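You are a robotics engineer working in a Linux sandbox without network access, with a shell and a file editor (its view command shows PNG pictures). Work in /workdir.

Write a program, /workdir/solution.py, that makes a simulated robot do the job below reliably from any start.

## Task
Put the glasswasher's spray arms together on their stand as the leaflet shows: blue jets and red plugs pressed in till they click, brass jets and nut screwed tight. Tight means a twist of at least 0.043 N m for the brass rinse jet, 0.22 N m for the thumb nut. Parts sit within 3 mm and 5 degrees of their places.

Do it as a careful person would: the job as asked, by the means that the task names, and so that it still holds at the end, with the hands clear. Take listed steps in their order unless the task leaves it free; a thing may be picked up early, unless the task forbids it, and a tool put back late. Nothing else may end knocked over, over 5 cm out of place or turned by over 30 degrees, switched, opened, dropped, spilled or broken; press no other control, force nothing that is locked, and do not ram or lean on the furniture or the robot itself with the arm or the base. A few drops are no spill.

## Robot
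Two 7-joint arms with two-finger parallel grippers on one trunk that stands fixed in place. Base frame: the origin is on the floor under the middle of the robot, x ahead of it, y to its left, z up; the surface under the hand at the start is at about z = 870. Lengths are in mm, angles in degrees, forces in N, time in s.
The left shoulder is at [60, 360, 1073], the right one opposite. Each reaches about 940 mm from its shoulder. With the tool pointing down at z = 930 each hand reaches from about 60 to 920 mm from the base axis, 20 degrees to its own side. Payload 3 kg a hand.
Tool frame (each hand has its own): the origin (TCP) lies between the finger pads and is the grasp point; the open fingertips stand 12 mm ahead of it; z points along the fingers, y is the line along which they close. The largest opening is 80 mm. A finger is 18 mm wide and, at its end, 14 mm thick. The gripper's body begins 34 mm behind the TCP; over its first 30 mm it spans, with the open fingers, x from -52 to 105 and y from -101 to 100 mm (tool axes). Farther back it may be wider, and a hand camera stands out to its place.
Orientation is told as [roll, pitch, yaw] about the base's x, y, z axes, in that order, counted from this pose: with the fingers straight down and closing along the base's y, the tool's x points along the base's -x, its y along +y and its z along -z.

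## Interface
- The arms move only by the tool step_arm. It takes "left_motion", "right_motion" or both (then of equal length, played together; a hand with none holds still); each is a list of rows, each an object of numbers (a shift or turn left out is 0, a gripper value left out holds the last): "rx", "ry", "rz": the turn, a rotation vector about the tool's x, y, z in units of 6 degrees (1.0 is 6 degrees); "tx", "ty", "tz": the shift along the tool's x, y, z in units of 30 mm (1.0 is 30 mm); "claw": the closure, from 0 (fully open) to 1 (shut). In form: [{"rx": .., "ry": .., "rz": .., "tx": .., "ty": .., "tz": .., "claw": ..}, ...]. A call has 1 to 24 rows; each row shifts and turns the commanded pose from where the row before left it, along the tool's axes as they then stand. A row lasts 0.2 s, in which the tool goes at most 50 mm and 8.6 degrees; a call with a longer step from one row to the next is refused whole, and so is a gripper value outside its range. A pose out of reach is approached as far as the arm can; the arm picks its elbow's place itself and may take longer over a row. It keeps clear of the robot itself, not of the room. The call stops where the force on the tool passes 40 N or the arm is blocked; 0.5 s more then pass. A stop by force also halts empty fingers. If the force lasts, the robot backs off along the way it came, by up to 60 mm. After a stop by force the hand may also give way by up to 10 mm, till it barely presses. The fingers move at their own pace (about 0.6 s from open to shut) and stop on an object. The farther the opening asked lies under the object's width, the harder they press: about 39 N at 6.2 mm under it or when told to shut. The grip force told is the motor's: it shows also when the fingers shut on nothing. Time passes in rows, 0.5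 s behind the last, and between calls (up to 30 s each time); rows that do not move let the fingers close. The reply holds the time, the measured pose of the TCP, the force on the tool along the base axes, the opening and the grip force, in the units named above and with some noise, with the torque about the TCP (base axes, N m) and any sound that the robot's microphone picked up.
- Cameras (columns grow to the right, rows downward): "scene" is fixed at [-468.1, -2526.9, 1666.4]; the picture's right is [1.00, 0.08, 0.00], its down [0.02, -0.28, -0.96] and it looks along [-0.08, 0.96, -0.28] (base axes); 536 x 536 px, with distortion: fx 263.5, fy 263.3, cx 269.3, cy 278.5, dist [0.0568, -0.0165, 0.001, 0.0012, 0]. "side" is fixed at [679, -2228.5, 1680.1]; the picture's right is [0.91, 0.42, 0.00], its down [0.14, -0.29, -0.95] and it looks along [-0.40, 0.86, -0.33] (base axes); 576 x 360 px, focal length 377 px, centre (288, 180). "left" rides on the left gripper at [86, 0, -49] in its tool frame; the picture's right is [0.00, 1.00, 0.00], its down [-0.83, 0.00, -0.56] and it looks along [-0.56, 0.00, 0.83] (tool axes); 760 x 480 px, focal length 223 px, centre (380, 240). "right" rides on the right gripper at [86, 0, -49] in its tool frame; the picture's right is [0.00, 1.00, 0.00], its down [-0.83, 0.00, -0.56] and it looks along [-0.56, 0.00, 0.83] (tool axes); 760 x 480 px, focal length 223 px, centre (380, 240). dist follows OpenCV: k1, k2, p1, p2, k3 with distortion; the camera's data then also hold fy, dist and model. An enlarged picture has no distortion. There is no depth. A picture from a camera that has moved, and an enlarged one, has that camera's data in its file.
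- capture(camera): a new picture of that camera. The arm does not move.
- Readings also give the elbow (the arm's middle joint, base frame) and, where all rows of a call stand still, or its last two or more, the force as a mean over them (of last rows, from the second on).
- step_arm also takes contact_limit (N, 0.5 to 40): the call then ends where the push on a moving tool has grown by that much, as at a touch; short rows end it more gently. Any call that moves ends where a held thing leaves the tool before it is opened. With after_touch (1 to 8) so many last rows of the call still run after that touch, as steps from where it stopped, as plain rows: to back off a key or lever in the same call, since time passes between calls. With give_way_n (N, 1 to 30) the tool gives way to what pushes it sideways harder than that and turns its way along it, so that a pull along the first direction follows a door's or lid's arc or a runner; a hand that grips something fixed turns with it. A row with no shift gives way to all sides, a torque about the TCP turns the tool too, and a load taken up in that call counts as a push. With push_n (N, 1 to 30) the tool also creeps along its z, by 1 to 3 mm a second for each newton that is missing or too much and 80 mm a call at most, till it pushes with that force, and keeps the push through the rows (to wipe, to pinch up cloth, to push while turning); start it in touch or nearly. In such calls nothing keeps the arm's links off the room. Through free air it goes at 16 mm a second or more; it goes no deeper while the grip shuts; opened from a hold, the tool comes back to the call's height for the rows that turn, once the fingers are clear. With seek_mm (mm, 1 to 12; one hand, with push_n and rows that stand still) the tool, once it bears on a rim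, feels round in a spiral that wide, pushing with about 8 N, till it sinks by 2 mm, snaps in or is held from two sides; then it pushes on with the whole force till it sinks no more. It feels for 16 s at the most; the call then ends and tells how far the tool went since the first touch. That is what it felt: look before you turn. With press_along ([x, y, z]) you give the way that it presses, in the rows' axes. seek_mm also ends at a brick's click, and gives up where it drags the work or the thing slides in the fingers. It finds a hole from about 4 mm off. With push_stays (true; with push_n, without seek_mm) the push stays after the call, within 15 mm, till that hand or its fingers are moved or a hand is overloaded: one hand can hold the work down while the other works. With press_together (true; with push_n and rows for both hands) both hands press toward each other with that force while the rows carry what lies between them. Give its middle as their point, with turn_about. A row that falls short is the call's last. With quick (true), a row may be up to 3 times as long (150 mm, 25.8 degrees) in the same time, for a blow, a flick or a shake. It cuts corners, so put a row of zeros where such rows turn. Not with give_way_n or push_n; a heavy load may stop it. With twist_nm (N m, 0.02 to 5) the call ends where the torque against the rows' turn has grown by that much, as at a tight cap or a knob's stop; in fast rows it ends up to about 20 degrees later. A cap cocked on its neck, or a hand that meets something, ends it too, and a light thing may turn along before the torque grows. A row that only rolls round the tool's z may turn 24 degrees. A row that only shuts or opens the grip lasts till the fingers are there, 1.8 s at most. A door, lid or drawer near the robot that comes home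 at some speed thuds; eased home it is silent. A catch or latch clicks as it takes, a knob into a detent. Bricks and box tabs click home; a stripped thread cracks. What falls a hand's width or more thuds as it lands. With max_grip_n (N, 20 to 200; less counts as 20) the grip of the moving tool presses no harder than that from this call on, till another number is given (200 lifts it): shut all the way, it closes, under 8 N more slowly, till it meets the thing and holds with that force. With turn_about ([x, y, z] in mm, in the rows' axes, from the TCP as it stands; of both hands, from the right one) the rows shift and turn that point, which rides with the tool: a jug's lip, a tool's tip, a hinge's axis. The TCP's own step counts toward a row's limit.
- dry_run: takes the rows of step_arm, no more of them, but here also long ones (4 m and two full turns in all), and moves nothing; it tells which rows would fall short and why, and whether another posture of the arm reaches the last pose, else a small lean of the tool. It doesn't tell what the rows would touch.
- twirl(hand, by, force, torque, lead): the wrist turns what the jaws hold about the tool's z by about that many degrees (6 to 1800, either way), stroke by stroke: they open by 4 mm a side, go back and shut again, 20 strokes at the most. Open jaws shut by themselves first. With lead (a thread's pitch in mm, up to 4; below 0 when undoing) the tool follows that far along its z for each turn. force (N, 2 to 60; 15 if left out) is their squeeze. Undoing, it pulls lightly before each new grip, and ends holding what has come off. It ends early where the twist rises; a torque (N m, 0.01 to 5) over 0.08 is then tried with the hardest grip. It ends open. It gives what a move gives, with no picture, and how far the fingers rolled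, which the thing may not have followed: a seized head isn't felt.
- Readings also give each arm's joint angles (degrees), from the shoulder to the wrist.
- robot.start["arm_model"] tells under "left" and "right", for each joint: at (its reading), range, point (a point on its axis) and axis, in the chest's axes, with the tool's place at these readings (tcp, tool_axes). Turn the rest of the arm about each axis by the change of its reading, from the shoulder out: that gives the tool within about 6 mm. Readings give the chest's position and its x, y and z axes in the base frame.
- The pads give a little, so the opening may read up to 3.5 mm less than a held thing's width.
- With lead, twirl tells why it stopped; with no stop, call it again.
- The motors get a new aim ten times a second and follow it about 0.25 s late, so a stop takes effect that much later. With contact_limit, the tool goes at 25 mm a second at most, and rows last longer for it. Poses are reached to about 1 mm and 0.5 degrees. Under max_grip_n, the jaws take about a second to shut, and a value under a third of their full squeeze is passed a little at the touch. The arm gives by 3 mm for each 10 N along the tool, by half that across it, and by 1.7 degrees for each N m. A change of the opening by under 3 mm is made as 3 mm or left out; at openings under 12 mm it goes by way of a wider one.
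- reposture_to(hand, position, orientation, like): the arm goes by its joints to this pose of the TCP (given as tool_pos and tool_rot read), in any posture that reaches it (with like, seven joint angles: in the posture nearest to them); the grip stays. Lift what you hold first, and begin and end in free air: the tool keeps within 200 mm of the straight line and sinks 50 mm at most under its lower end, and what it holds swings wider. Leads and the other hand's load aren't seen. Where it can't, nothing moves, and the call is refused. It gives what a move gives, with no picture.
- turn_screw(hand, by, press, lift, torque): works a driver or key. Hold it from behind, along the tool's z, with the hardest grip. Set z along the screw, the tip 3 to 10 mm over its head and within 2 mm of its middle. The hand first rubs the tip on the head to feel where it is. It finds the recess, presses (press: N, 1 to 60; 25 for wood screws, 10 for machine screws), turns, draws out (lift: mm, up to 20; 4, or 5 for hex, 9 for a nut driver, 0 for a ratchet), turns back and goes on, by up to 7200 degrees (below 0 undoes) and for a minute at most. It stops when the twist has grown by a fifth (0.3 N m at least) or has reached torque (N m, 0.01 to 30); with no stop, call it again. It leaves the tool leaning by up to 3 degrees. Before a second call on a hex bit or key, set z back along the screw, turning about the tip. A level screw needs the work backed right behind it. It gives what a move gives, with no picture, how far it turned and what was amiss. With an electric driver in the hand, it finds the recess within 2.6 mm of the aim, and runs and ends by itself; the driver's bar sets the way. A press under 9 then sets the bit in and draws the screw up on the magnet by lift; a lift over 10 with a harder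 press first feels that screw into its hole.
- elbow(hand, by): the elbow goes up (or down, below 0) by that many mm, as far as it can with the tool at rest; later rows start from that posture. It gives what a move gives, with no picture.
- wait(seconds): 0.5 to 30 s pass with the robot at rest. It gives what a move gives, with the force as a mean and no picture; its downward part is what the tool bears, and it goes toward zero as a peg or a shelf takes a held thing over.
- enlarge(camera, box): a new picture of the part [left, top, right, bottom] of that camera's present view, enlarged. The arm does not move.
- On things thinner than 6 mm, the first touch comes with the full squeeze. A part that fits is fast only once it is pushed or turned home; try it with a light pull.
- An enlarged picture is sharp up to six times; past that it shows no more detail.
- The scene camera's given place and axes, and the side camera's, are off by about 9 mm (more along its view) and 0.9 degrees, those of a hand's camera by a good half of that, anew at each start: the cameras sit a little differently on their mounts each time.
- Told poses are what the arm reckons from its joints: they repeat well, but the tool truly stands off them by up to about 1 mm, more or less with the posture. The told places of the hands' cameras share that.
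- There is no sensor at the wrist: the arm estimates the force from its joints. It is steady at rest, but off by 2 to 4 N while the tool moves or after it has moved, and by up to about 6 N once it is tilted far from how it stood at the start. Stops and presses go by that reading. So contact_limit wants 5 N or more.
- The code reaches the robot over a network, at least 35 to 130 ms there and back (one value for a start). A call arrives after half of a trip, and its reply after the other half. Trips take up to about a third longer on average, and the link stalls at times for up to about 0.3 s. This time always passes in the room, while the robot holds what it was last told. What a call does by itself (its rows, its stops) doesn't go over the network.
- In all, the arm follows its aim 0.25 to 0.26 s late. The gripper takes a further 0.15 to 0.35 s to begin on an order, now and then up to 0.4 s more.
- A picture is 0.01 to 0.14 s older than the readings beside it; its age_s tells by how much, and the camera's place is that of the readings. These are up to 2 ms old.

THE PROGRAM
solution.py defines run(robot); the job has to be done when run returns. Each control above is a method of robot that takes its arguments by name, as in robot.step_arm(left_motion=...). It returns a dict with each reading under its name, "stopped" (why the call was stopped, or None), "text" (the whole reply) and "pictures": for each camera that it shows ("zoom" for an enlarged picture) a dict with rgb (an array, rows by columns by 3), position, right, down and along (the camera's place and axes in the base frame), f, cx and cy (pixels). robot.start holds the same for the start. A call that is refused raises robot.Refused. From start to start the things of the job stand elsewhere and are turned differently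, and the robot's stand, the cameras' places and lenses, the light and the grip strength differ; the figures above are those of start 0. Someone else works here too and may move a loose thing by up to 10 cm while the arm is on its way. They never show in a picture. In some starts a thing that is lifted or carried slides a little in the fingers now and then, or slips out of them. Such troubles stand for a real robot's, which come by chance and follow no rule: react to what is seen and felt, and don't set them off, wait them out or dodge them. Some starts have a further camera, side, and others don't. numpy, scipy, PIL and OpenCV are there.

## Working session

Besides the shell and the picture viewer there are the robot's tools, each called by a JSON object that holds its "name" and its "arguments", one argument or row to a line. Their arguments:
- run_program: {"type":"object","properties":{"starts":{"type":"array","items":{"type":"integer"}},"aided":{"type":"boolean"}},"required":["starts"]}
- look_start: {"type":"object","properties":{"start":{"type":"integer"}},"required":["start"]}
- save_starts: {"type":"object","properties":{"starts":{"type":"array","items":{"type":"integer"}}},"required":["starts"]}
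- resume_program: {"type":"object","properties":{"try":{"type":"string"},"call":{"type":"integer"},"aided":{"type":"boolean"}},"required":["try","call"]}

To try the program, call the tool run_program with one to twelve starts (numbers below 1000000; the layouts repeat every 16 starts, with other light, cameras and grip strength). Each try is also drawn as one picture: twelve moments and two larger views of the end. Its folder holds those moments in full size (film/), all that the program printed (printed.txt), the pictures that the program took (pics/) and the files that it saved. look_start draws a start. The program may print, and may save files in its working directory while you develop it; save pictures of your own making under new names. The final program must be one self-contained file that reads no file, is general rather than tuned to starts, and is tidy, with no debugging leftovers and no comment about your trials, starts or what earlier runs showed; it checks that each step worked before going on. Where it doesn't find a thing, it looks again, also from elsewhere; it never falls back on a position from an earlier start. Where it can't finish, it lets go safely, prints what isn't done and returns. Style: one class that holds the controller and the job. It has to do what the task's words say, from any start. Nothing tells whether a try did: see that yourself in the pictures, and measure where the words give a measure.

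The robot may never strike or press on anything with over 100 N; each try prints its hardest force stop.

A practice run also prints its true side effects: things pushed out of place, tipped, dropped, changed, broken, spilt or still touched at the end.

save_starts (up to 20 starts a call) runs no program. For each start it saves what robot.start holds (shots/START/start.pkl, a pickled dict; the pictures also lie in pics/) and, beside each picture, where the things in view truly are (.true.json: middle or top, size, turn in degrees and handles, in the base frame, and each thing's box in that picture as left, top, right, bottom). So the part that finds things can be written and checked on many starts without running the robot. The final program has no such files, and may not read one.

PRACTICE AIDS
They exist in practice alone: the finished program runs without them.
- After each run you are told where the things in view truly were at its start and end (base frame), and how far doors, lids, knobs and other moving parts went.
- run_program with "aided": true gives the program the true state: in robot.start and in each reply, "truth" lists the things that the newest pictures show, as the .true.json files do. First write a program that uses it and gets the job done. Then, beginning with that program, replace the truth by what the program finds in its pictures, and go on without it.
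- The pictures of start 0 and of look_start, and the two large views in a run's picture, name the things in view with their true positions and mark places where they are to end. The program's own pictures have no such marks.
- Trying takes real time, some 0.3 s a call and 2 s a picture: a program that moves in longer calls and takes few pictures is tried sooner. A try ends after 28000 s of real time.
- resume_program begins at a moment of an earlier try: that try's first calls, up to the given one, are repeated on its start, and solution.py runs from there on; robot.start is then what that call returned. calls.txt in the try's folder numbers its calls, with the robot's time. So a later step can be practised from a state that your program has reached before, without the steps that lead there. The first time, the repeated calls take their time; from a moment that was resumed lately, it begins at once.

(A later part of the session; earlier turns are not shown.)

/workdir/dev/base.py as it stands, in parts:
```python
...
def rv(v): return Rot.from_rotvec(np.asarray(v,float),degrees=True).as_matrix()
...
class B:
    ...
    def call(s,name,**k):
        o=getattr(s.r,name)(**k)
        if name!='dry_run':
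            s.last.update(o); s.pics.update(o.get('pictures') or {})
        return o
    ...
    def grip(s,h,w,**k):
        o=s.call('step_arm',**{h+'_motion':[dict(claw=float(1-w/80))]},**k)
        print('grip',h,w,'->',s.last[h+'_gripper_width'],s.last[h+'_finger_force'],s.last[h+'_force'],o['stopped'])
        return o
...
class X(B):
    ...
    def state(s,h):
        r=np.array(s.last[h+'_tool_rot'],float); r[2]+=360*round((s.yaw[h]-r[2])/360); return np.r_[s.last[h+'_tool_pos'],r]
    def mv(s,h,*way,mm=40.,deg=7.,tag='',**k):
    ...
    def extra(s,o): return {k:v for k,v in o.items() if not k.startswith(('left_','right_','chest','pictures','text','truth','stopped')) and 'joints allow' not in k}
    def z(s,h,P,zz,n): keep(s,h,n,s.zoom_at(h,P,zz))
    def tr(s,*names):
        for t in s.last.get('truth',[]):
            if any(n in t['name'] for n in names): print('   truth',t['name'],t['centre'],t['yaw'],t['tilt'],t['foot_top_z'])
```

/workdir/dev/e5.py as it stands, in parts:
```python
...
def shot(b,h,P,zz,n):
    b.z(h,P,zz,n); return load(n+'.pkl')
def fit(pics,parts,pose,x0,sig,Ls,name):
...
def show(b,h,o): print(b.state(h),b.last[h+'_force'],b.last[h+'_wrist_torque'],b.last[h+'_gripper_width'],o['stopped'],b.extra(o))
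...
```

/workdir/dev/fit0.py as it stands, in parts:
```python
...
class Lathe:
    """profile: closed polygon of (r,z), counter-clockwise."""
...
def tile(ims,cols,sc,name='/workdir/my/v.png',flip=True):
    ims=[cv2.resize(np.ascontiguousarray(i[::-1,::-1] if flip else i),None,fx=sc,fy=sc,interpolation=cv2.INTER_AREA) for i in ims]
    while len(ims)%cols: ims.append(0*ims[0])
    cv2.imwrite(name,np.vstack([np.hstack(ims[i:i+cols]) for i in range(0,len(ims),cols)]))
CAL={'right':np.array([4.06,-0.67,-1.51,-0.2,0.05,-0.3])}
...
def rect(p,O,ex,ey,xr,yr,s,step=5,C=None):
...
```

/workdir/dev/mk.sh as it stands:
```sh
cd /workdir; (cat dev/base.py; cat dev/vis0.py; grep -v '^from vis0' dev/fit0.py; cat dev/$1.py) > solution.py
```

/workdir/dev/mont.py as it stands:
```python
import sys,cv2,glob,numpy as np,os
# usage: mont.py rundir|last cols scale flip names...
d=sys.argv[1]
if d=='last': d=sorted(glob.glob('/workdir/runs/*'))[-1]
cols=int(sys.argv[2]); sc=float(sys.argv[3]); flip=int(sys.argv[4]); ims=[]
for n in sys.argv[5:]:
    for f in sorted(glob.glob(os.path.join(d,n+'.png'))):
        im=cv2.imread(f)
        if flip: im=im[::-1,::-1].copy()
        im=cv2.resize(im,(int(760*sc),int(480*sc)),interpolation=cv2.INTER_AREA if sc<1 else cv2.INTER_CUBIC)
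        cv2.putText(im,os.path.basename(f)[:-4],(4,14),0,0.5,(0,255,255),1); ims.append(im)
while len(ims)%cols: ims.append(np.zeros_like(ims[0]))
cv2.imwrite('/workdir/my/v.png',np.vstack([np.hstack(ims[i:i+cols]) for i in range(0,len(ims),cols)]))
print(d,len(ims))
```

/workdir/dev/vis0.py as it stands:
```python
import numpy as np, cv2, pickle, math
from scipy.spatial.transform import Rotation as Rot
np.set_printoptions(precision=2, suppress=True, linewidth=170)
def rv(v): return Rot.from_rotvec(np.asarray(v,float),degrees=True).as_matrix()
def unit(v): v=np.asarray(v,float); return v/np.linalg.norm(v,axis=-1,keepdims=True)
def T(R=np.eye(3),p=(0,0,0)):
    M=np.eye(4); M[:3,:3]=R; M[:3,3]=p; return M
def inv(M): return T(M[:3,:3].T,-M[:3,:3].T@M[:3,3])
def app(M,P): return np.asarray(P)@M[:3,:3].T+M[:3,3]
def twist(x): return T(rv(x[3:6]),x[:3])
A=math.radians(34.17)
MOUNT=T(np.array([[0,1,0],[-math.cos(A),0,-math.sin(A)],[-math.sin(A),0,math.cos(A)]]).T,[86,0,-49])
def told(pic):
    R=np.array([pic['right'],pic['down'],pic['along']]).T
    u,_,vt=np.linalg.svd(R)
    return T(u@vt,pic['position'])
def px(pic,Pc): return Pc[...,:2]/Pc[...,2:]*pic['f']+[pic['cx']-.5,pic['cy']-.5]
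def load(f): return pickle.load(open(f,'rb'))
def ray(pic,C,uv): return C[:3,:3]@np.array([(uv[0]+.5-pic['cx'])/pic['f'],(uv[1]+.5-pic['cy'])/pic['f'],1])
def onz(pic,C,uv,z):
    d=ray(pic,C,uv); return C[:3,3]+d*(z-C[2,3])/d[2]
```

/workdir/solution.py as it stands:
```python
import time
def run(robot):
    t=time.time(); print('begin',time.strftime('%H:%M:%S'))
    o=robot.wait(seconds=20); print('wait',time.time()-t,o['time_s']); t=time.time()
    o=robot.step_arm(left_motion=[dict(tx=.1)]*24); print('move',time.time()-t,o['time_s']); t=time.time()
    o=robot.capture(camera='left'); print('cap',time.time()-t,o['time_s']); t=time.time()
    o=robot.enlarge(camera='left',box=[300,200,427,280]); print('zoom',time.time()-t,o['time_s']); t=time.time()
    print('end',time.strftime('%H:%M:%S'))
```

```bash
cd /workdir/dev && cat > t2.py <<'E'
from fit0 import *
import json
ims=[]
for s in range(16):
    st=load(f'/workdir/shots/{s}/start.pkl'); th=json.load(open(f'/workdir/shots/{s}/pics/000_left.true.json'))['things']
    ring=[t for t in th if 'ring' in t['name']][0]['centre']; S=np.array(ring)+[-5,125,0]
    print(s,S[:2],st['left_tool_pos'],st['left_tool_rot'],st['right_tool_pos'],st['right_tool_rot'],[ (k,p['f']) for k,p in st['pictures'].items()])
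    p=st['pictures']['left']
    ims.append(rect(p,[S[0],S[1],870],[0,-1,0],[1,0,0],(-480,520),(60,420),.7,100,told(p)))
tile(ims,2,1,flip=False)
st=load('/workdir/shots/0/start.pkl'); print(st['arm_model']['left'])
E
python t2.py
```

```text
0 [705.  25.] [604.8, 179.9, 1211.9] [0.0, 0.0, 0.0] [481.1, -211.8, 1211.1] [0.0, -0.1, -0.2] [('scene', 263.5), ('right', 222.7), ('left', 222.7), ('side', 376.9)]
1 [655. -75.] [646.9, 144.2, 1214.8] [0.0, 0.0, -0.1] [614.6, -310.6, 1195.1] [0.0, 0.0, 0.0] [('scene', 277.6), ('right', 222.7), ('left', 222.7), ('side', 283.9)]
2 [655. -25.] [547.2, 161.3, 1213.2] [0.0, 0.0, 0.0] [489.0, -294.6, 1155.9] [0.0, -0.1, 0.0] [('scene', 222.6), ('right', 222.7), ('left', 222.7), ('side', 439.1)]
3 [705. -75.] [590.4, 159.2, 1173.4] [0.0, 0.0, 0.0] [426.7, -293.5, 1172.1] [0.0, 0.1, 0.0] [('scene', 266.9), ('right', 222.7), ('left', 222.7), ('side', 387.0)]
4 [705. -25.] [629.9, 244.2, 1146.5] [0.0, 0.0, 0.0] [447.4, -275.0, 1211.3] [0.0, 0.0, 0.0] [('scene', 268.1), ('right', 222.7), ('left', 222.7), ('side', 379.5)]
5 [705.  25.] [544.1, 230.1, 1220.7] [0.0, 0.1, 0.0] [556.2, -215.4, 1187.8] [-0.2, -0.2, 0.0] [('scene', 254.0), ('right', 222.7), ('left', 222.7), ('side', 494.5)]
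6 [605. 125.] [440.9, 307.3, 1156.7] [0.0, 0.1, -0.1] [627.3, -169.7, 1204.5] [0.0, 0.0, 0.0] [('scene', 248.2), ('right', 222.7), ('left', 222.7), ('side', 494.5)]
7 [ 655. -125.] [639.3, 192.9, 1184.9] [0.0, 0.0, 0.0] [533.5, -408.3, 1127.2] [0.0, 0.0, 0.0] [('scene', 262.5), ('right', 222.7), ('left', 222.7), ('side', 494.5)]
8 [ 705. -125.] [554.5, 56.4, 1192.7] [0.0, 0.0, 0.1] [520.4, -354.5, 1177.1] [0.0, 0.0, 0.0] [('scene', 272.9), ('right', 222.7), ('left', 222.7), ('side', 334.2)]
9 [605. -25.] [628.5, 163.2, 1218.3] [0.0, 0.0, 0.0] [531.0, -349.7, 1211.6] [0.1, 0.0, 0.0] [('scene', 283.7), ('right', 222.7), ('left', 222.7), ('side', 494.5)]
10 [705. -75.] [650.5, 198.5, 1215.2] [0.1, -0.1, -0.1] [518.2, -239.2, 1144.0] [0.0, 0.0, 0.0] [('scene', 287.1), ('right', 222.7), ('left', 222.7), ('side', 287.6)]
11 [655. -75.] [619.7, 202.9, 1137.2] [0.0, 0.0, 0.0] [532.4, -351.8, 1188.3] [0.0, 0.0, 0.0] [('scene', 275.0), ('right', 222.7), ('left', 222.7), ('side', 320.7)]
12 [605.  25.] [633.7, 238.2, 1146.7] [0.0, 0.0, 0.1] [477.4, -258.8, 1187.0] [0.2, 0.1, -0.1] [('scene', 269.5), ('right', 222.7), ('left', 222.7), ('side', 340.2)]
13 [605.  25.] [493.8, 191.6, 1217.2] [0.0, 0.0, -0.1] [557.9, -211.6, 1174.3] [0.0, 0.2, -0.1] [('scene', 258.4), ('right', 222.7), ('left', 222.7), ('side', 308.9)]
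14 [ 605. -125.] [602.2, 59.8, 1204.5] [0.0, 0.1, 0.0] [451.1, -324.7, 1137.2] [0.0, 0.0, 0.1] [('scene', 288.1), ('right', 222.7), ('left', 222.7), ('side', 292.8)]
15 [ 705. -125.] [641.8, 138.5, 1132.8] [0.0, 0.1, -0.1] [547.3, -336.9, 1147.9] [0.0, -0.1, 0.0] [('scene', 258.7), ('right', 222.7), ('left', 222.7), ('side', 385.1)]
{'at': [13.85, 2.1, 4.55, 95.2, -0.18, 82.71, 18.39], 'range': [[-164.0, 164.0], [-99.0, 99.0], [-164.0, 164.0], [6.0, 174.0], [-164.0, 164.0], [-33.0, 179.0], [-209.0, 119.0]], 'point': [[60.0, 360.0, 0.0], [60.0, 360.0, 0.0], [71.2, 357.2, 315.8], [149.5, 331.2, 312.8], [520.9, 207.8, 345.9], [520.9, 207.8, 345.9], [604.4, 180.1, 238.8]], 'axis': [[0.0, 0.0, -1.0], [0.2393, 0.9709, 0.0], [-0.0356, 0.0088, -0.9993], [0.3155, 0.9489, -0.0029], [-0.9411, 0.3133, 0.127], [0.3158, 0.9488, 0.0001], [0.0, -0.0001, 1.0]], 'slides': [False, False, False, False, False, False, False], 'tcp': [604.4, 180.1, 138.8], 'tool_axes': [[-1.0, 0.0004, 0.0], [0.0004, 1.0, 0.0001], [0.0, 0.0001, -1.0]]}
```

View /workdir/my/v.png

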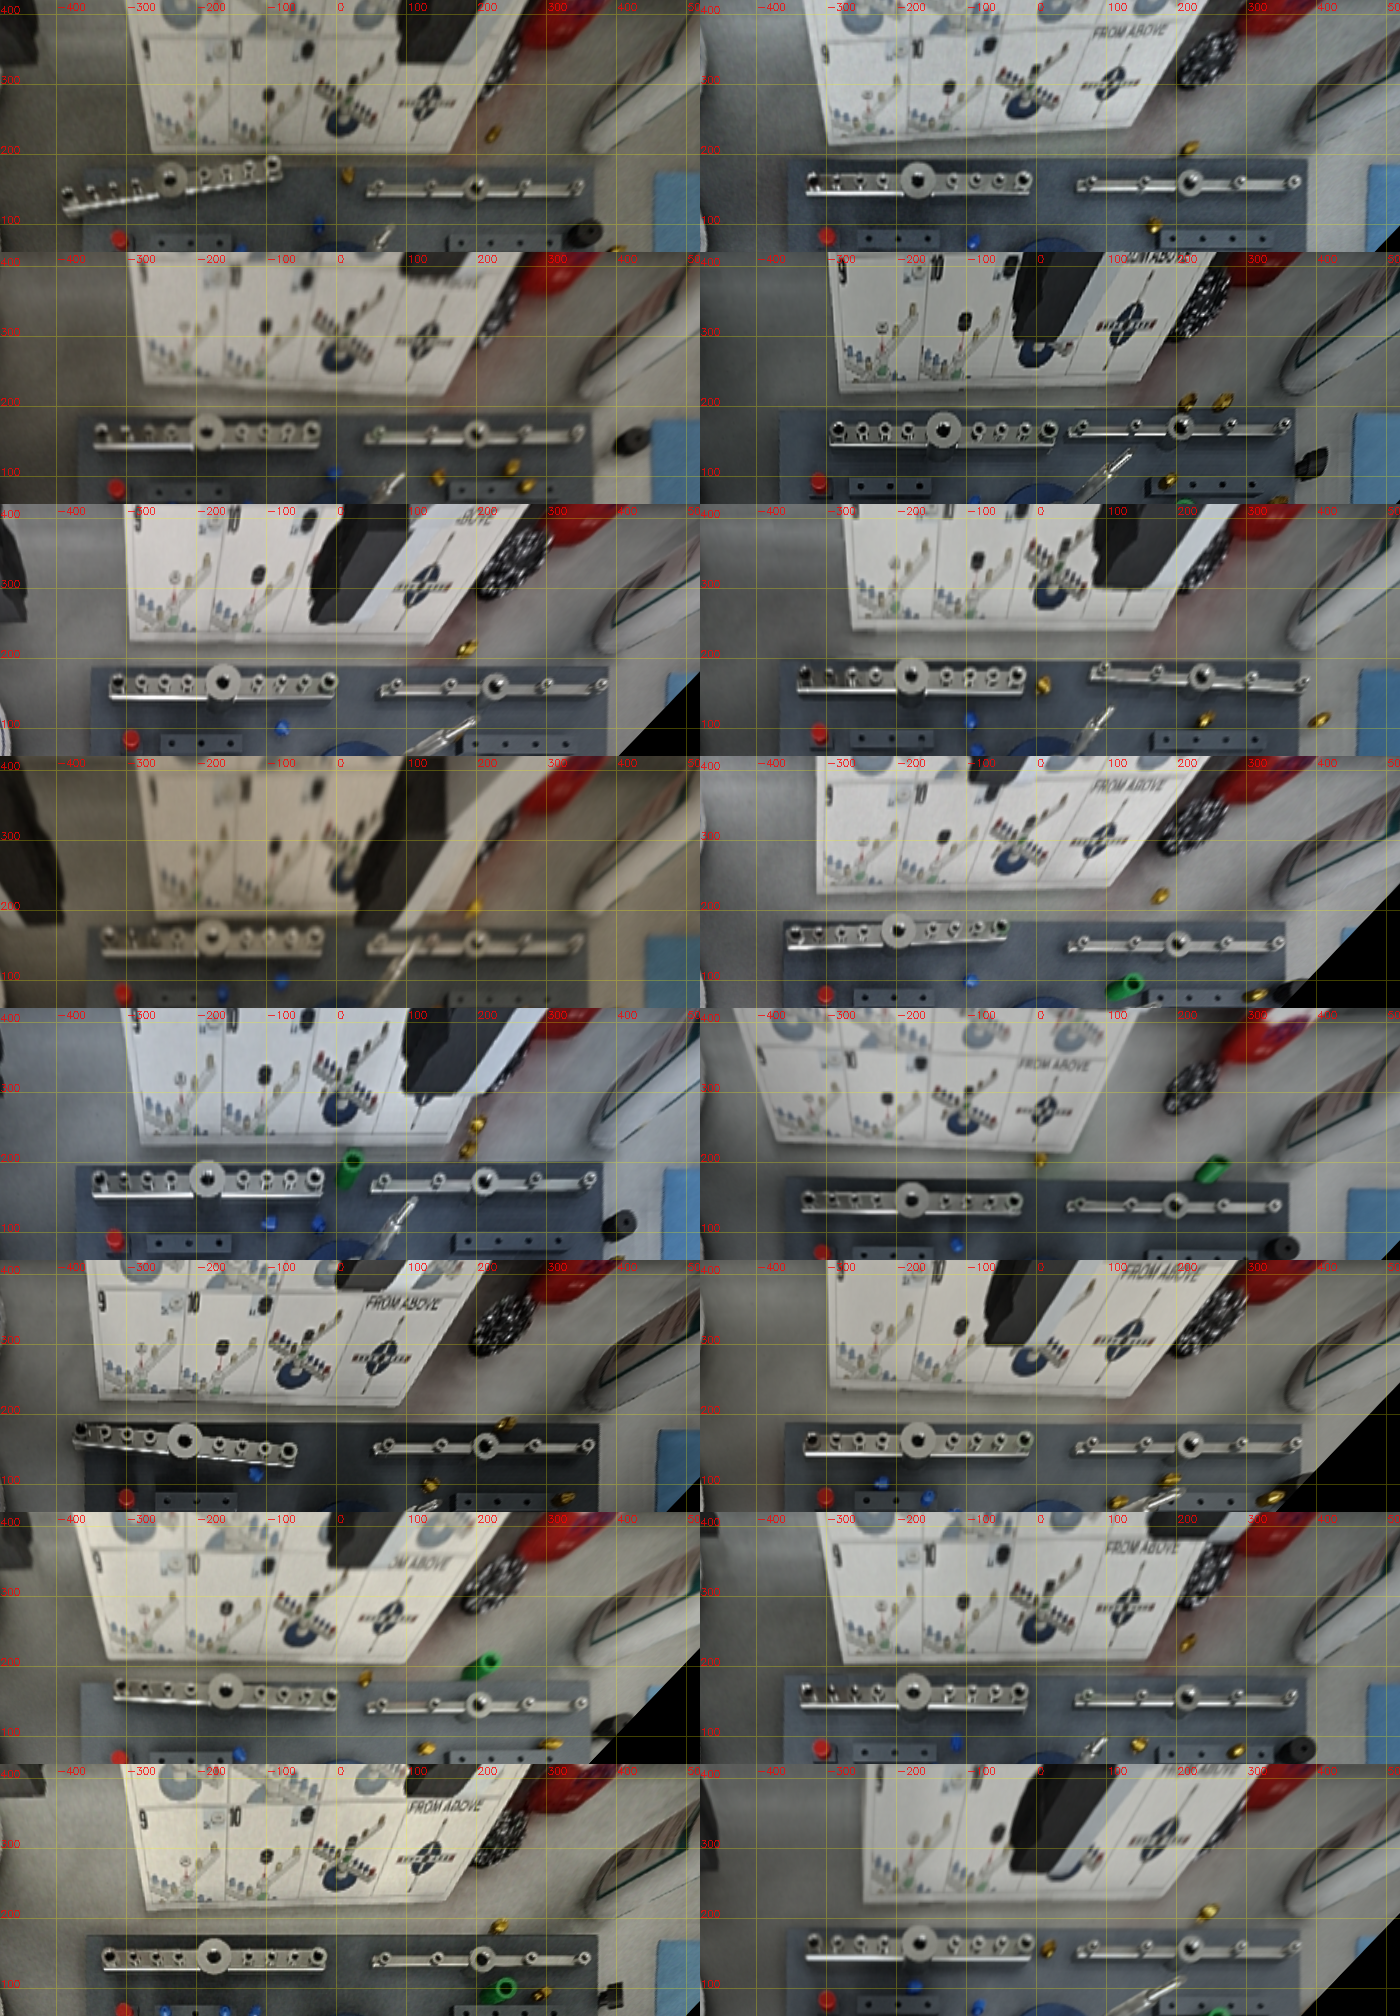

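```bash
cd /workdir && sed -n '1,/^def run/p' dev/e5.py | head -n -1 > dev/e6.py; cat >> dev/e6.py <<'E'
def run(robot):
    b=X(robot); S=np.array([705.3,25.0]); h='left'
    b.grip(h,32); b.mv(h,[715,325,1000,0,0,-20]); b.mv(h,[715,325,925]); b.z(h,[715,325,887],2.5,'p0'); b.mv(h,[715,325,901],contact_limit=6); b.grip(h,5)
    K=np.array([705.6-136*.7071,24.3+136*.7071,949.3])
    b.mv(h,[715,325,1000]); b.mv(h,[K[0],K[1],1000,0,0,-20]); b.mv(h,[K[0],K[1],K[2]+14+12]); p=shot(b,h,K+[0,0,8],3,'p1')
    hub=[(8.3,0),(22.9,0),(22.9,22.2),(9.9,22.2),(8.3,20.7)]; sock=[(4.3,15),(8.5,15),(8.5,23.2),(5.3,23.2),(4.3,22.3)]; ps=[(6.7,15),(11,15),(11,23.2),(7.6,23.2),(6.7,22.3)]
    parts=[Lathe(sock,(d,0,0),skip=(0,1)) for d in (75.5,105.5)]+[Lathe(ps,(136,0,0),skip=(0,1))]
    pose=lambda x:T(rv([0,0,x[3]]),x[:3]); x=fit([p],parts,pose,np.array([705.5,24.5,926,135]),np.array([.3,.3,.2,2]),(20,14,10,6,4,3),'p1'); K=app(pose(x),[136,0,23.2])
    b.mv(h,[K[0],K[1],K[2]+14+9]); b.mv(h,[K[0],K[1],K[2]+15.5],mm=1.5); b.grip(h,30); b.z(h,K,4,'p2'); b.mv(h,[K[0],K[1],K[2]+45]); b.grip(h,0); b.mv(h,[K[0],K[1],K[2]+26])
    b.call('step_arm',left_motion=[dict(tz=5/30)]*3)
    for i in range(14):
        o=b.call('step_arm',left_motion=[dict(tz=2/30)])
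        print(b.state(h),b.last[h+'_force'],o['stopped'],b.extra(o))
        if b.last[h+'_force'][2]>33 or o['stopped'] or 'heard' in o: break
    b.tr('wide'); b.call('step_arm',left_motion=[dict(tz=-10/30)]*7); b.z(h,K,4,'p3'); b.tr('wide','plug')
    b.mv(h,[560,250,1050,0,-30,-40]); b.mv(h,[560,250,1045]); p,R=b.pose(h); rs=np.random.RandomState(0)
    for i in range(16):
        d=rs.uniform(-1,1,3)*[1.5,1.5,12] if i%2 else rs.uniform(-1,1,3)*[15,15,20]; n=[1,3,6][i%3]; t=R.T@d/30/n; p=p+d
        b.call('step_arm',left_motion=[dict(tx=t[0],ty=t[1],tz=t[2])]*n); print('dead',n,d,b.pose(h)[0]-p)
    b.mv(h,[400,330,1150,0,0,0])
    h='right'; K=np.array([705.1,-37.2,988.5])
    b.grip(h,24); b.mv(h,[K[0],K[1],1020,0,0,0]); b.mv(h,[K[0],K[1],1005.5],contact_limit=6)
    for tq in (0.045,0.065,0.08,0.11,0.15,0.2,0.28,0.4):
        o=b.call('twirl',hand=h,by=1500 if tq<.05 else 120,force=15,torque=tq,lead=1.25); print(tq); show(b,h,o)
        if 'heard' in o: break
    b.z(h,K,4,'p4')
E
sh dev/mk.sh e6
```

```text
(no output)
```

{"name": "resume_program", "arguments": {
  "try": "013_start0",
  "call": 181,
  "aided": true
}}

```text
start 0: the program ran to its end; ended at 518 s after 55 calls; force stops 0; side effects: none; picture: runs/016_start0/film.png
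truly, at the start (base frame, mm): thrust ring middle [710.0, -100.0, 891.0], turned -90.0 degrees; wide wash arm middle [846.0, 256.0, 889.0], turned -82.0 degrees; spacer sleeve middle [710.0, -165.0, 889.0], turned -90.0 degrees; narrow rinse arm middle [840.0, -155.0, 887.0], turned -90.0 degrees; spindle washer middle [710.0, -225.0, 888.0], turned -90.0 degrees; push-in jet middle [643.0, 241.0, 885.0], turned 26.0 degrees; push-in jet middle [633.0, 287.0, 885.0], turned 180.0 degrees; push-in jet middle [758.0, 161.0, 885.0], turned -103.0 degrees; push-in jet middle [640.0, 184.0, 885.0], turned 179.0 degrees; push-in jet middle [608.0, 220.0, 879.0], turned -159.0 degrees; push-in jet middle [794.0, 54.0, 885.0], turned 173.0 degrees; flush plug middle [715.0, 325.0, 889.0], turned -90.0 degrees; flush plug middle [770.0, 325.0, 889.0], turned -90.0 degrees; brass rinse jet middle [863.0, 14.0, 885.0], turned -146.0 degrees; brass rinse jet middle [929.0, -193.0, 877.0], turned -35.0 degrees; brass rinse jet middle [622.0, -242.0, 885.0], turned -81.0 degrees
truly, at the end (base frame, mm): wide wash arm middle [707.0, 31.0, 937.0], turned -46.0 degrees; spacer sleeve middle [707.0, 31.0, 959.0], turned -95.0 degrees; narrow rinse arm middle [707.0, 30.0, 979.0], turned -129.0 degrees; spindle washer middle [711.0, -219.0, 888.0], turned -90.0 degrees; push-in jet middle [676.0, 64.0, 953.0], turned 142.0 degrees; push-in jet middle [633.0, 287.0, 886.0], turned -110.0 degrees; push-in jet middle [757.0, 161.0, 886.0], turned -122.0 degrees; push-in jet middle [637.0, 194.0, 886.0], turned 141.0 degrees; push-in jet middle [608.0, 220.0, 879.0], turned -155.0 degrees; push-in jet middle [796.0, 53.0, 886.0], turned -87.0 degrees; flush plug middle [612.0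, 129.0, 951.0], turned -90.0 degrees; flush plug middle [772.0, 331.0, 889.0], turned -90.0 degrees; brass rinse jet middle [869.0, 14.0, 886.0], turned -54.0 degrees; brass rinse jet middle [929.0, -193.0, 877.0], turned -35.0 degrees; brass rinse jet middle [668.0, -17.0, 993.0], turned -124.0 degrees; brass rinse jet middle [764.0, -363.0, 877.0], turned 91.0 degrees
5 -0.1  0.1  0.1] F [0.4, 0.1, 0.3] w 0.0 None {'time_s': 278.4}
dead 1 [1.46 6.46 4.11] [ 0.74 -0.76 -0.01]
dead 3 [ 0.13 -0.23  3.5 ] [ 0.5  -0.23  0.59]
dead 6 [-1.87 11.75 18.55] [ 0.37 -0.18  0.44]
dead 1 [-0.35  0.88  0.69] [0.52 0.04 0.35]
dead 3 [  2.04  12.77 -17.16] [ 0.08 -0.22 -0.49]
dead 6 [-1.24 -1.44  7.98] [ 0.52 -0.18  0.22]
dead 1 [ 8.34 11.1  19.14] [0.38 0.02 0.68]
dead 3 [ 0.9  -0.12  6.73] [ 0.58 -0.17  0.15]
dead 6 [-11.45   4.2  -14.27] [1.23 0.13 0.61]
dead 1 [ 1.33  0.07 -2.05] [0.9  0.27 0.36]
dead 3 [-7.06  8.23 -1.75] [0.36 0.24 0.51]
dead 6 [ 0.21 -1.44  2.82] [ 0.35 -0.61 -0.01]
dead 1 [ 3.36  3.51 17.75] [0.39 0.28 0.84]
dead 3 [ 0.55 -0.42 -1.51] [ 0.65 -0.6   0.05]
dead 6 [  5.93 -13.19   6.67] [0.12 0.19 0.18]
dead 1 [ 0.51 -0.87 -8.91] [ 0.3   0.16 -0.01]
 mv left [ 400.  330. 1150.    0.    0.    0.] err [ 0.4  0.   0.2  0.  -0.1  0.1] F [-0.3, 0.6, 1.5] w 0.0 None {'time_s': 301.0}
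grip right 24 -> 24.8 0.0 [0.8, 1.3, 0.7] None
 mv right [ 705.1  -37.2 1020.     0.     0.     0. ] err [ 0.2 -0.4 -0.1 -0.1 -0.1 -0.2] F [1.0, 1.5, -0.9] w 24.8 None {'time_s': 303.3}
 mv right [ 705.1  -37.2 1005.5   -0.1   -0.1   -0.2] err [0.5 0.9 0.  0.  0.  0. ] F [-0.8, 0.5, -0.6] w 24.8 None {'time_s': 304.6}
0.045
[ 703.7  -38.6 1003.5    0.3   -0.6   31. ] [1.1, 0.3, -1.6] [0.06, 0.16, 0.08] 24.0 None {'time_s': 368.9, 'fingers rolled': 510.0, 'strokes': 10}
0.065
[ 703.8  -38.6 1002.7    0.3   -0.4   30.6] [-1.1, 1.0, 1.8] [-0.13, -0.08, 0.09] 24.0 None {'time_s': 384.8, 'fingers rolled': 120.0, 'strokes': 3}
0.08
[ 703.3  -37.9 1002.2    0.3   -0.5   30.5] [0.3, 1.8, 0.1] [-0.22, -0.06, 0.07] 24.0 None {'time_s': 401.0, 'fingers rolled': 120.0, 'strokes': 3}
0.11
[ 702.9  -38.3 1002.     0.5   -0.9   30.4] [1.7, 2.2, -1.0] [-0.06, 0.22, 0.05] 24.0 None {'time_s': 416.9, 'fingers rolled': 120.0, 'strokes': 3}
0.15
[ 703.1  -37.6 1001.1    0.7   -1.    30.1] [0.0, 0.7, -0.7] [-0.02, -0.03, 0.05] 24.0 None {'time_s': 432.8, 'fingers rolled': 120.0, 'strokes': 3}
0.2
[ 700.7  -36.3 1001.2    0.5   -0.7   30.1] [0.8, 1.2, -0.3] [-0.15, -0.06, 0.16] 23.2 None {'time_s': 448.7, 'fingers rolled': 120.0, 'strokes': 3}
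0.28
[ 692.6  -26.1 1004.5    0.4   -1.    12.4] [0.1, 0.7, -1.2] [-0.03, 0.04, 0.03] 44.0 None {'time_s': 501.4, 'fingers rolled': 120.0, 'strokes': 6}
0.4
[ 692.7  -27.  1002.2    0.7   -0.9  -10.3] [-0.2, 1.4, -1.2] [-0.08, -0.14, 0.09] 0.0 the grip shut on nothing {'time_s': 518.0, 'fingers rolled': 21.0, 'strokes': 1}
```

```bash
cd /workdir; cut -c1-250 runs/016_start0/printed.txt | sed -n 10,90p; python dev/mont.py last 3 0.6 1 p0 p1f p2 p3 p4
```

```text
 mv left [609.99 122.19 971.92   0.2   -0.1  -20.1 ] err [-0.69 -0.89 -0.12  0.    0.1   0.1 ] F [-1.7, 2.6, 0.5] w 19.4 None {'time_s': 262.5}
 mv left [609.99 122.19 964.42   0.2    0.   -20.  ] err [ 0.01 -0.19  0.28  0.   -0.1   0.  ] F [-1.8, 0.8, 0.5] w 19.4 None {'time_s': 264.1}
grip left 30 -> 30.5 0.1 [-1.8, 0.8, 0.6] None
 mv left [609.99 122.19 993.92   0.2   -0.1  -20.  ] err [ 0.21  0.41  0.08  0.    0.   -0.1 ] F [0.3, 0.3, 1.8] w 30.5 None {'time_s': 266.5}
grip left 0 -> 0.0 26.5 [0.1, 0.3, 1.8] None
 mv left [609.99 122.19 974.92   0.2   -0.1  -20.1 ] err [-0.39 -0.69 -0.02  0.    0.1   0.1 ] F [-0.1, 1.7, 0.4] w 0.0 None {'time_s': 268.9}
[609.9 122.6 962.9   0.2  -0.2 -20. ] [-3.5, 4.7, 11.9] None {'time_s': 270.9}
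[610.3 122.8 962.    0.1  -0.3 -20. ] [-3.1, 4.1, 14.7] None {'time_s': 271.8}
[610.2 122.7 961.7   0.2  -0.4 -19.9] [-3.4, 5.5, 17.5] None {'time_s': 272.6}
[610.5 123.4 960.9   0.1  -0.5 -20. ] [-4.7, 6.2, 19.2] None {'time_s': 273.4, 'heard': 'snap'}
   truth wide wash arm [705.0, 24.0, 939.0] -47.0 5 [914.0, 964.0]
   truth wide wash arm [706.0, 24.0, 937.0] -46.0 0 [926.0, 949.0]
   truth flush plug [611.0, 122.0, 951.0] -90.0 0 [943.0, 960.0]
   truth flush plug [770.0, 324.0, 889.0] -90.0 0 [881.0, 897.0]
 mv left [ 560.  250. 1050.    0.  -30.  -40.] err [ 0.6 -0.3  0.5  0.1  0.1 -0.1] F [1.6, -0.6, -1.1] w 0.0 None {'time_s': 277.6}
 mv left [ 560.   250.  1045.     0.1  -29.9  -40.1] err [-0.6  0.3 -0.5 -0.1  0.1  0.1] F [0.4, 0.1, 0.3] w 0.0 None {'time_s': 278.4}
dead 1 [1.46 6.46 4.11] [ 0.74 -0.76 -0.01]
dead 3 [ 0.13 -0.23  3.5 ] [ 0.5  -0.23  0.59]
dead 6 [-1.87 11.75 18.55] [ 0.37 -0.18  0.44]
dead 1 [-0.35  0.88  0.69] [0.52 0.04 0.35]
dead 3 [  2.04  12.77 -17.16] [ 0.08 -0.22 -0.49]
dead 6 [-1.24 -1.44  7.98] [ 0.52 -0.18  0.22]
dead 1 [ 8.34 11.1  19.14] [0.38 0.02 0.68]
dead 3 [ 0.9  -0.12  6.73] [ 0.58 -0.17  0.15]
dead 6 [-11.45   4.2  -14.27] [1.23 0.13 0.61]
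dead 1 [ 1.33  0.07 -2.05] [0.9  0.27 0.36]
dead 3 [-7.06  8.23 -1.75] [0.36 0.24 0.51]
dead 6 [ 0.21 -1.44  2.82] [ 0.35 -0.61 -0.01]
dead 1 [ 3.36  3.51 17.75] [0.39 0.28 0.84]
dead 3 [ 0.55 -0.42 -1.51] [ 0.65 -0.6   0.05]
dead 6 [  5.93 -13.19   6.67] [0.12 0.19 0.18]
dead 1 [ 0.51 -0.87 -8.91] [ 0.3   0.16 -0.01]
 mv left [ 400.  330. 1150.    0.    0.    0.] err [ 0.4  0.   0.2  0.  -0.1  0.1] F [-0.3, 0.6, 1.5] w 0.0 None {'time_s': 301.0}
grip right 24 -> 24.8 0.0 [0.8, 1.3, 0.7] None
 mv right [ 705.1  -37.2 1020.     0.     0.     0. ] err [ 0.2 -0.4 -0.1 -0.1 -0.1 -0.2] F [1.0, 1.5, -0.9] w 24.8 None {'time_s': 303.3}
 mv right [ 705.1  -37.2 1005.5   -0.1   -0.1   -0.2] err [0.5 0.9 0.  0.  0.  0. ] F [-0.8, 0.5, -0.6] w 24.8 None {'time_s': 304.6}
0.045
[ 703.7  -38.6 1003.5    0.3   -0.6   31. ] [1.1, 0.3, -1.6] [0.06, 0.16, 0.08] 24.0 None {'time_s': 368.9, 'fingers rolled': 510.0, 'strokes': 10}
0.065
[ 703.8  -38.6 1002.7    0.3   -0.4   30.6] [-1.1, 1.0, 1.8] [-0.13, -0.08, 0.09] 24.0 None {'time_s': 384.8, 'fingers rolled': 120.0, 'strokes': 3}
0.08
[ 703.3  -37.9 1002.2    0.3   -0.5   30.5] [0.3, 1.8, 0.1] [-0.22, -0.06, 0.07] 24.0 None {'time_s': 401.0, 'fingers rolled': 120.0, 'strokes': 3}
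0.11
[ 702.9  -38.3 1002.     0.5   -0.9   30.4] [1.7, 2.2, -1.0] [-0.06, 0.22, 0.05] 24.0 None {'time_s': 416.9, 'fingers rolled': 120.0, 'strokes': 3}
0.15
[ 703.1  -37.6 1001.1    0.7   -1.    30.1] [0.0, 0.7, -0.7] [-0.02, -0.03, 0.05] 24.0 None {'time_s': 432.8, 'fingers rolled': 120.0, 'strokes': 3}
0.2
[ 700.7  -36.3 1001.2    0.5   -0.7   30.1] [0.8, 1.2, -0.3] [-0.15, -0.06, 0.16] 23.2 None {'time_s': 448.7, 'fingers rolled': 120.0, 'strokes': 3}
0.28
[ 692.6  -26.1 1004.5    0.4   -1.    12.4] [0.1, 0.7, -1.2] [-0.03, 0.04, 0.03] 44.0 None {'time_s': 501.4, 'fingers rolled': 120.0, 'strokes': 6}
0.4
[ 692.7  -27.  1002.2    0.7   -0.9  -10.3] [-0.2, 1.4, -1.2] [-0.08, -0.14, 0.09] 0.0 the grip shut on nothing {'time_s': 518.0, 'fingers rolled': 21.0, 'strokes': 1}
/workdir/runs/016_start0 6
```

View /workdir/my/v.png

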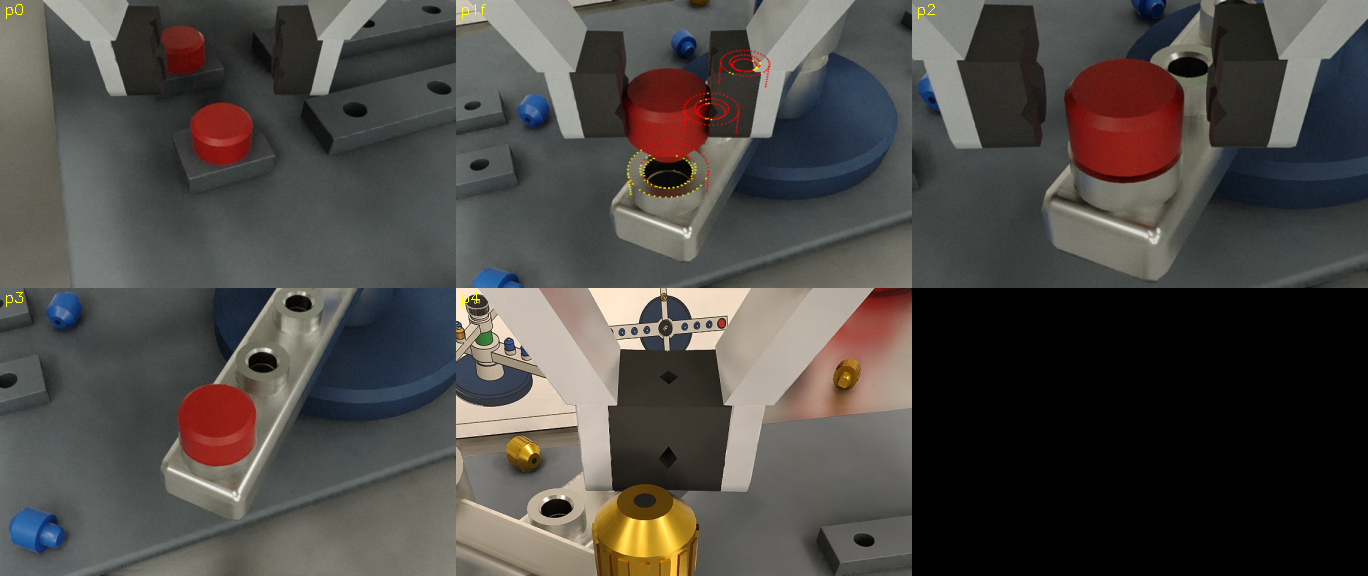

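```bash
cd /workdir/dev && cat > t3.py <<'E'
from fit0 import *
ims=[]
for f in ('007_start0/f80','007_start0/f20','008_start0/f80','008_start0/f20'):
    p=load(f'/workdir/runs/{f}.pkl'); print(f,p['f'],p['cx'],p['cy'],p['width'],p.get('hand'))
    im=p['rgb'][:,:,::-1].copy(); h='right' if '007' in f else 'left'
    M=inv(MOUNT@twist(CAL[h]))
    for s in(1,-1):
        for y in (0,9.4,14.2):
            for x in (8.75,-8.75):
                for z in (-5.3,12.3):
                    u=px(p,app(M,np.array([x,s*(p['width']/2+y),z]))); cv2.circle(im,tuple(np.round(u*16).astype(int)),24,(0,255,255) if x>0 else (0,0,255),-1,cv2.LINE_AA,4)
    ims.append(im)
tile(ims,2,1.0)
E
python t3.py
```

```text
Traceback (most recent call last):
  File "/workdir/dev/t3.py", line 4, in <module>
    p=load(f'/workdir/runs/{f}.pkl'); print(f,p['f'],p['cx'],p['cy'],p['width'],p.get('hand'))
  File "/workdir/dev/vis0.py", line 18, in load
    def load(f): return pickle.load(open(f,'rb'))
                                    ~~~~^^^^^^^^
FileNotFoundError: [Errno 2] No such file or directory: '/workdir/runs/007_start0/f80.pkl'
```

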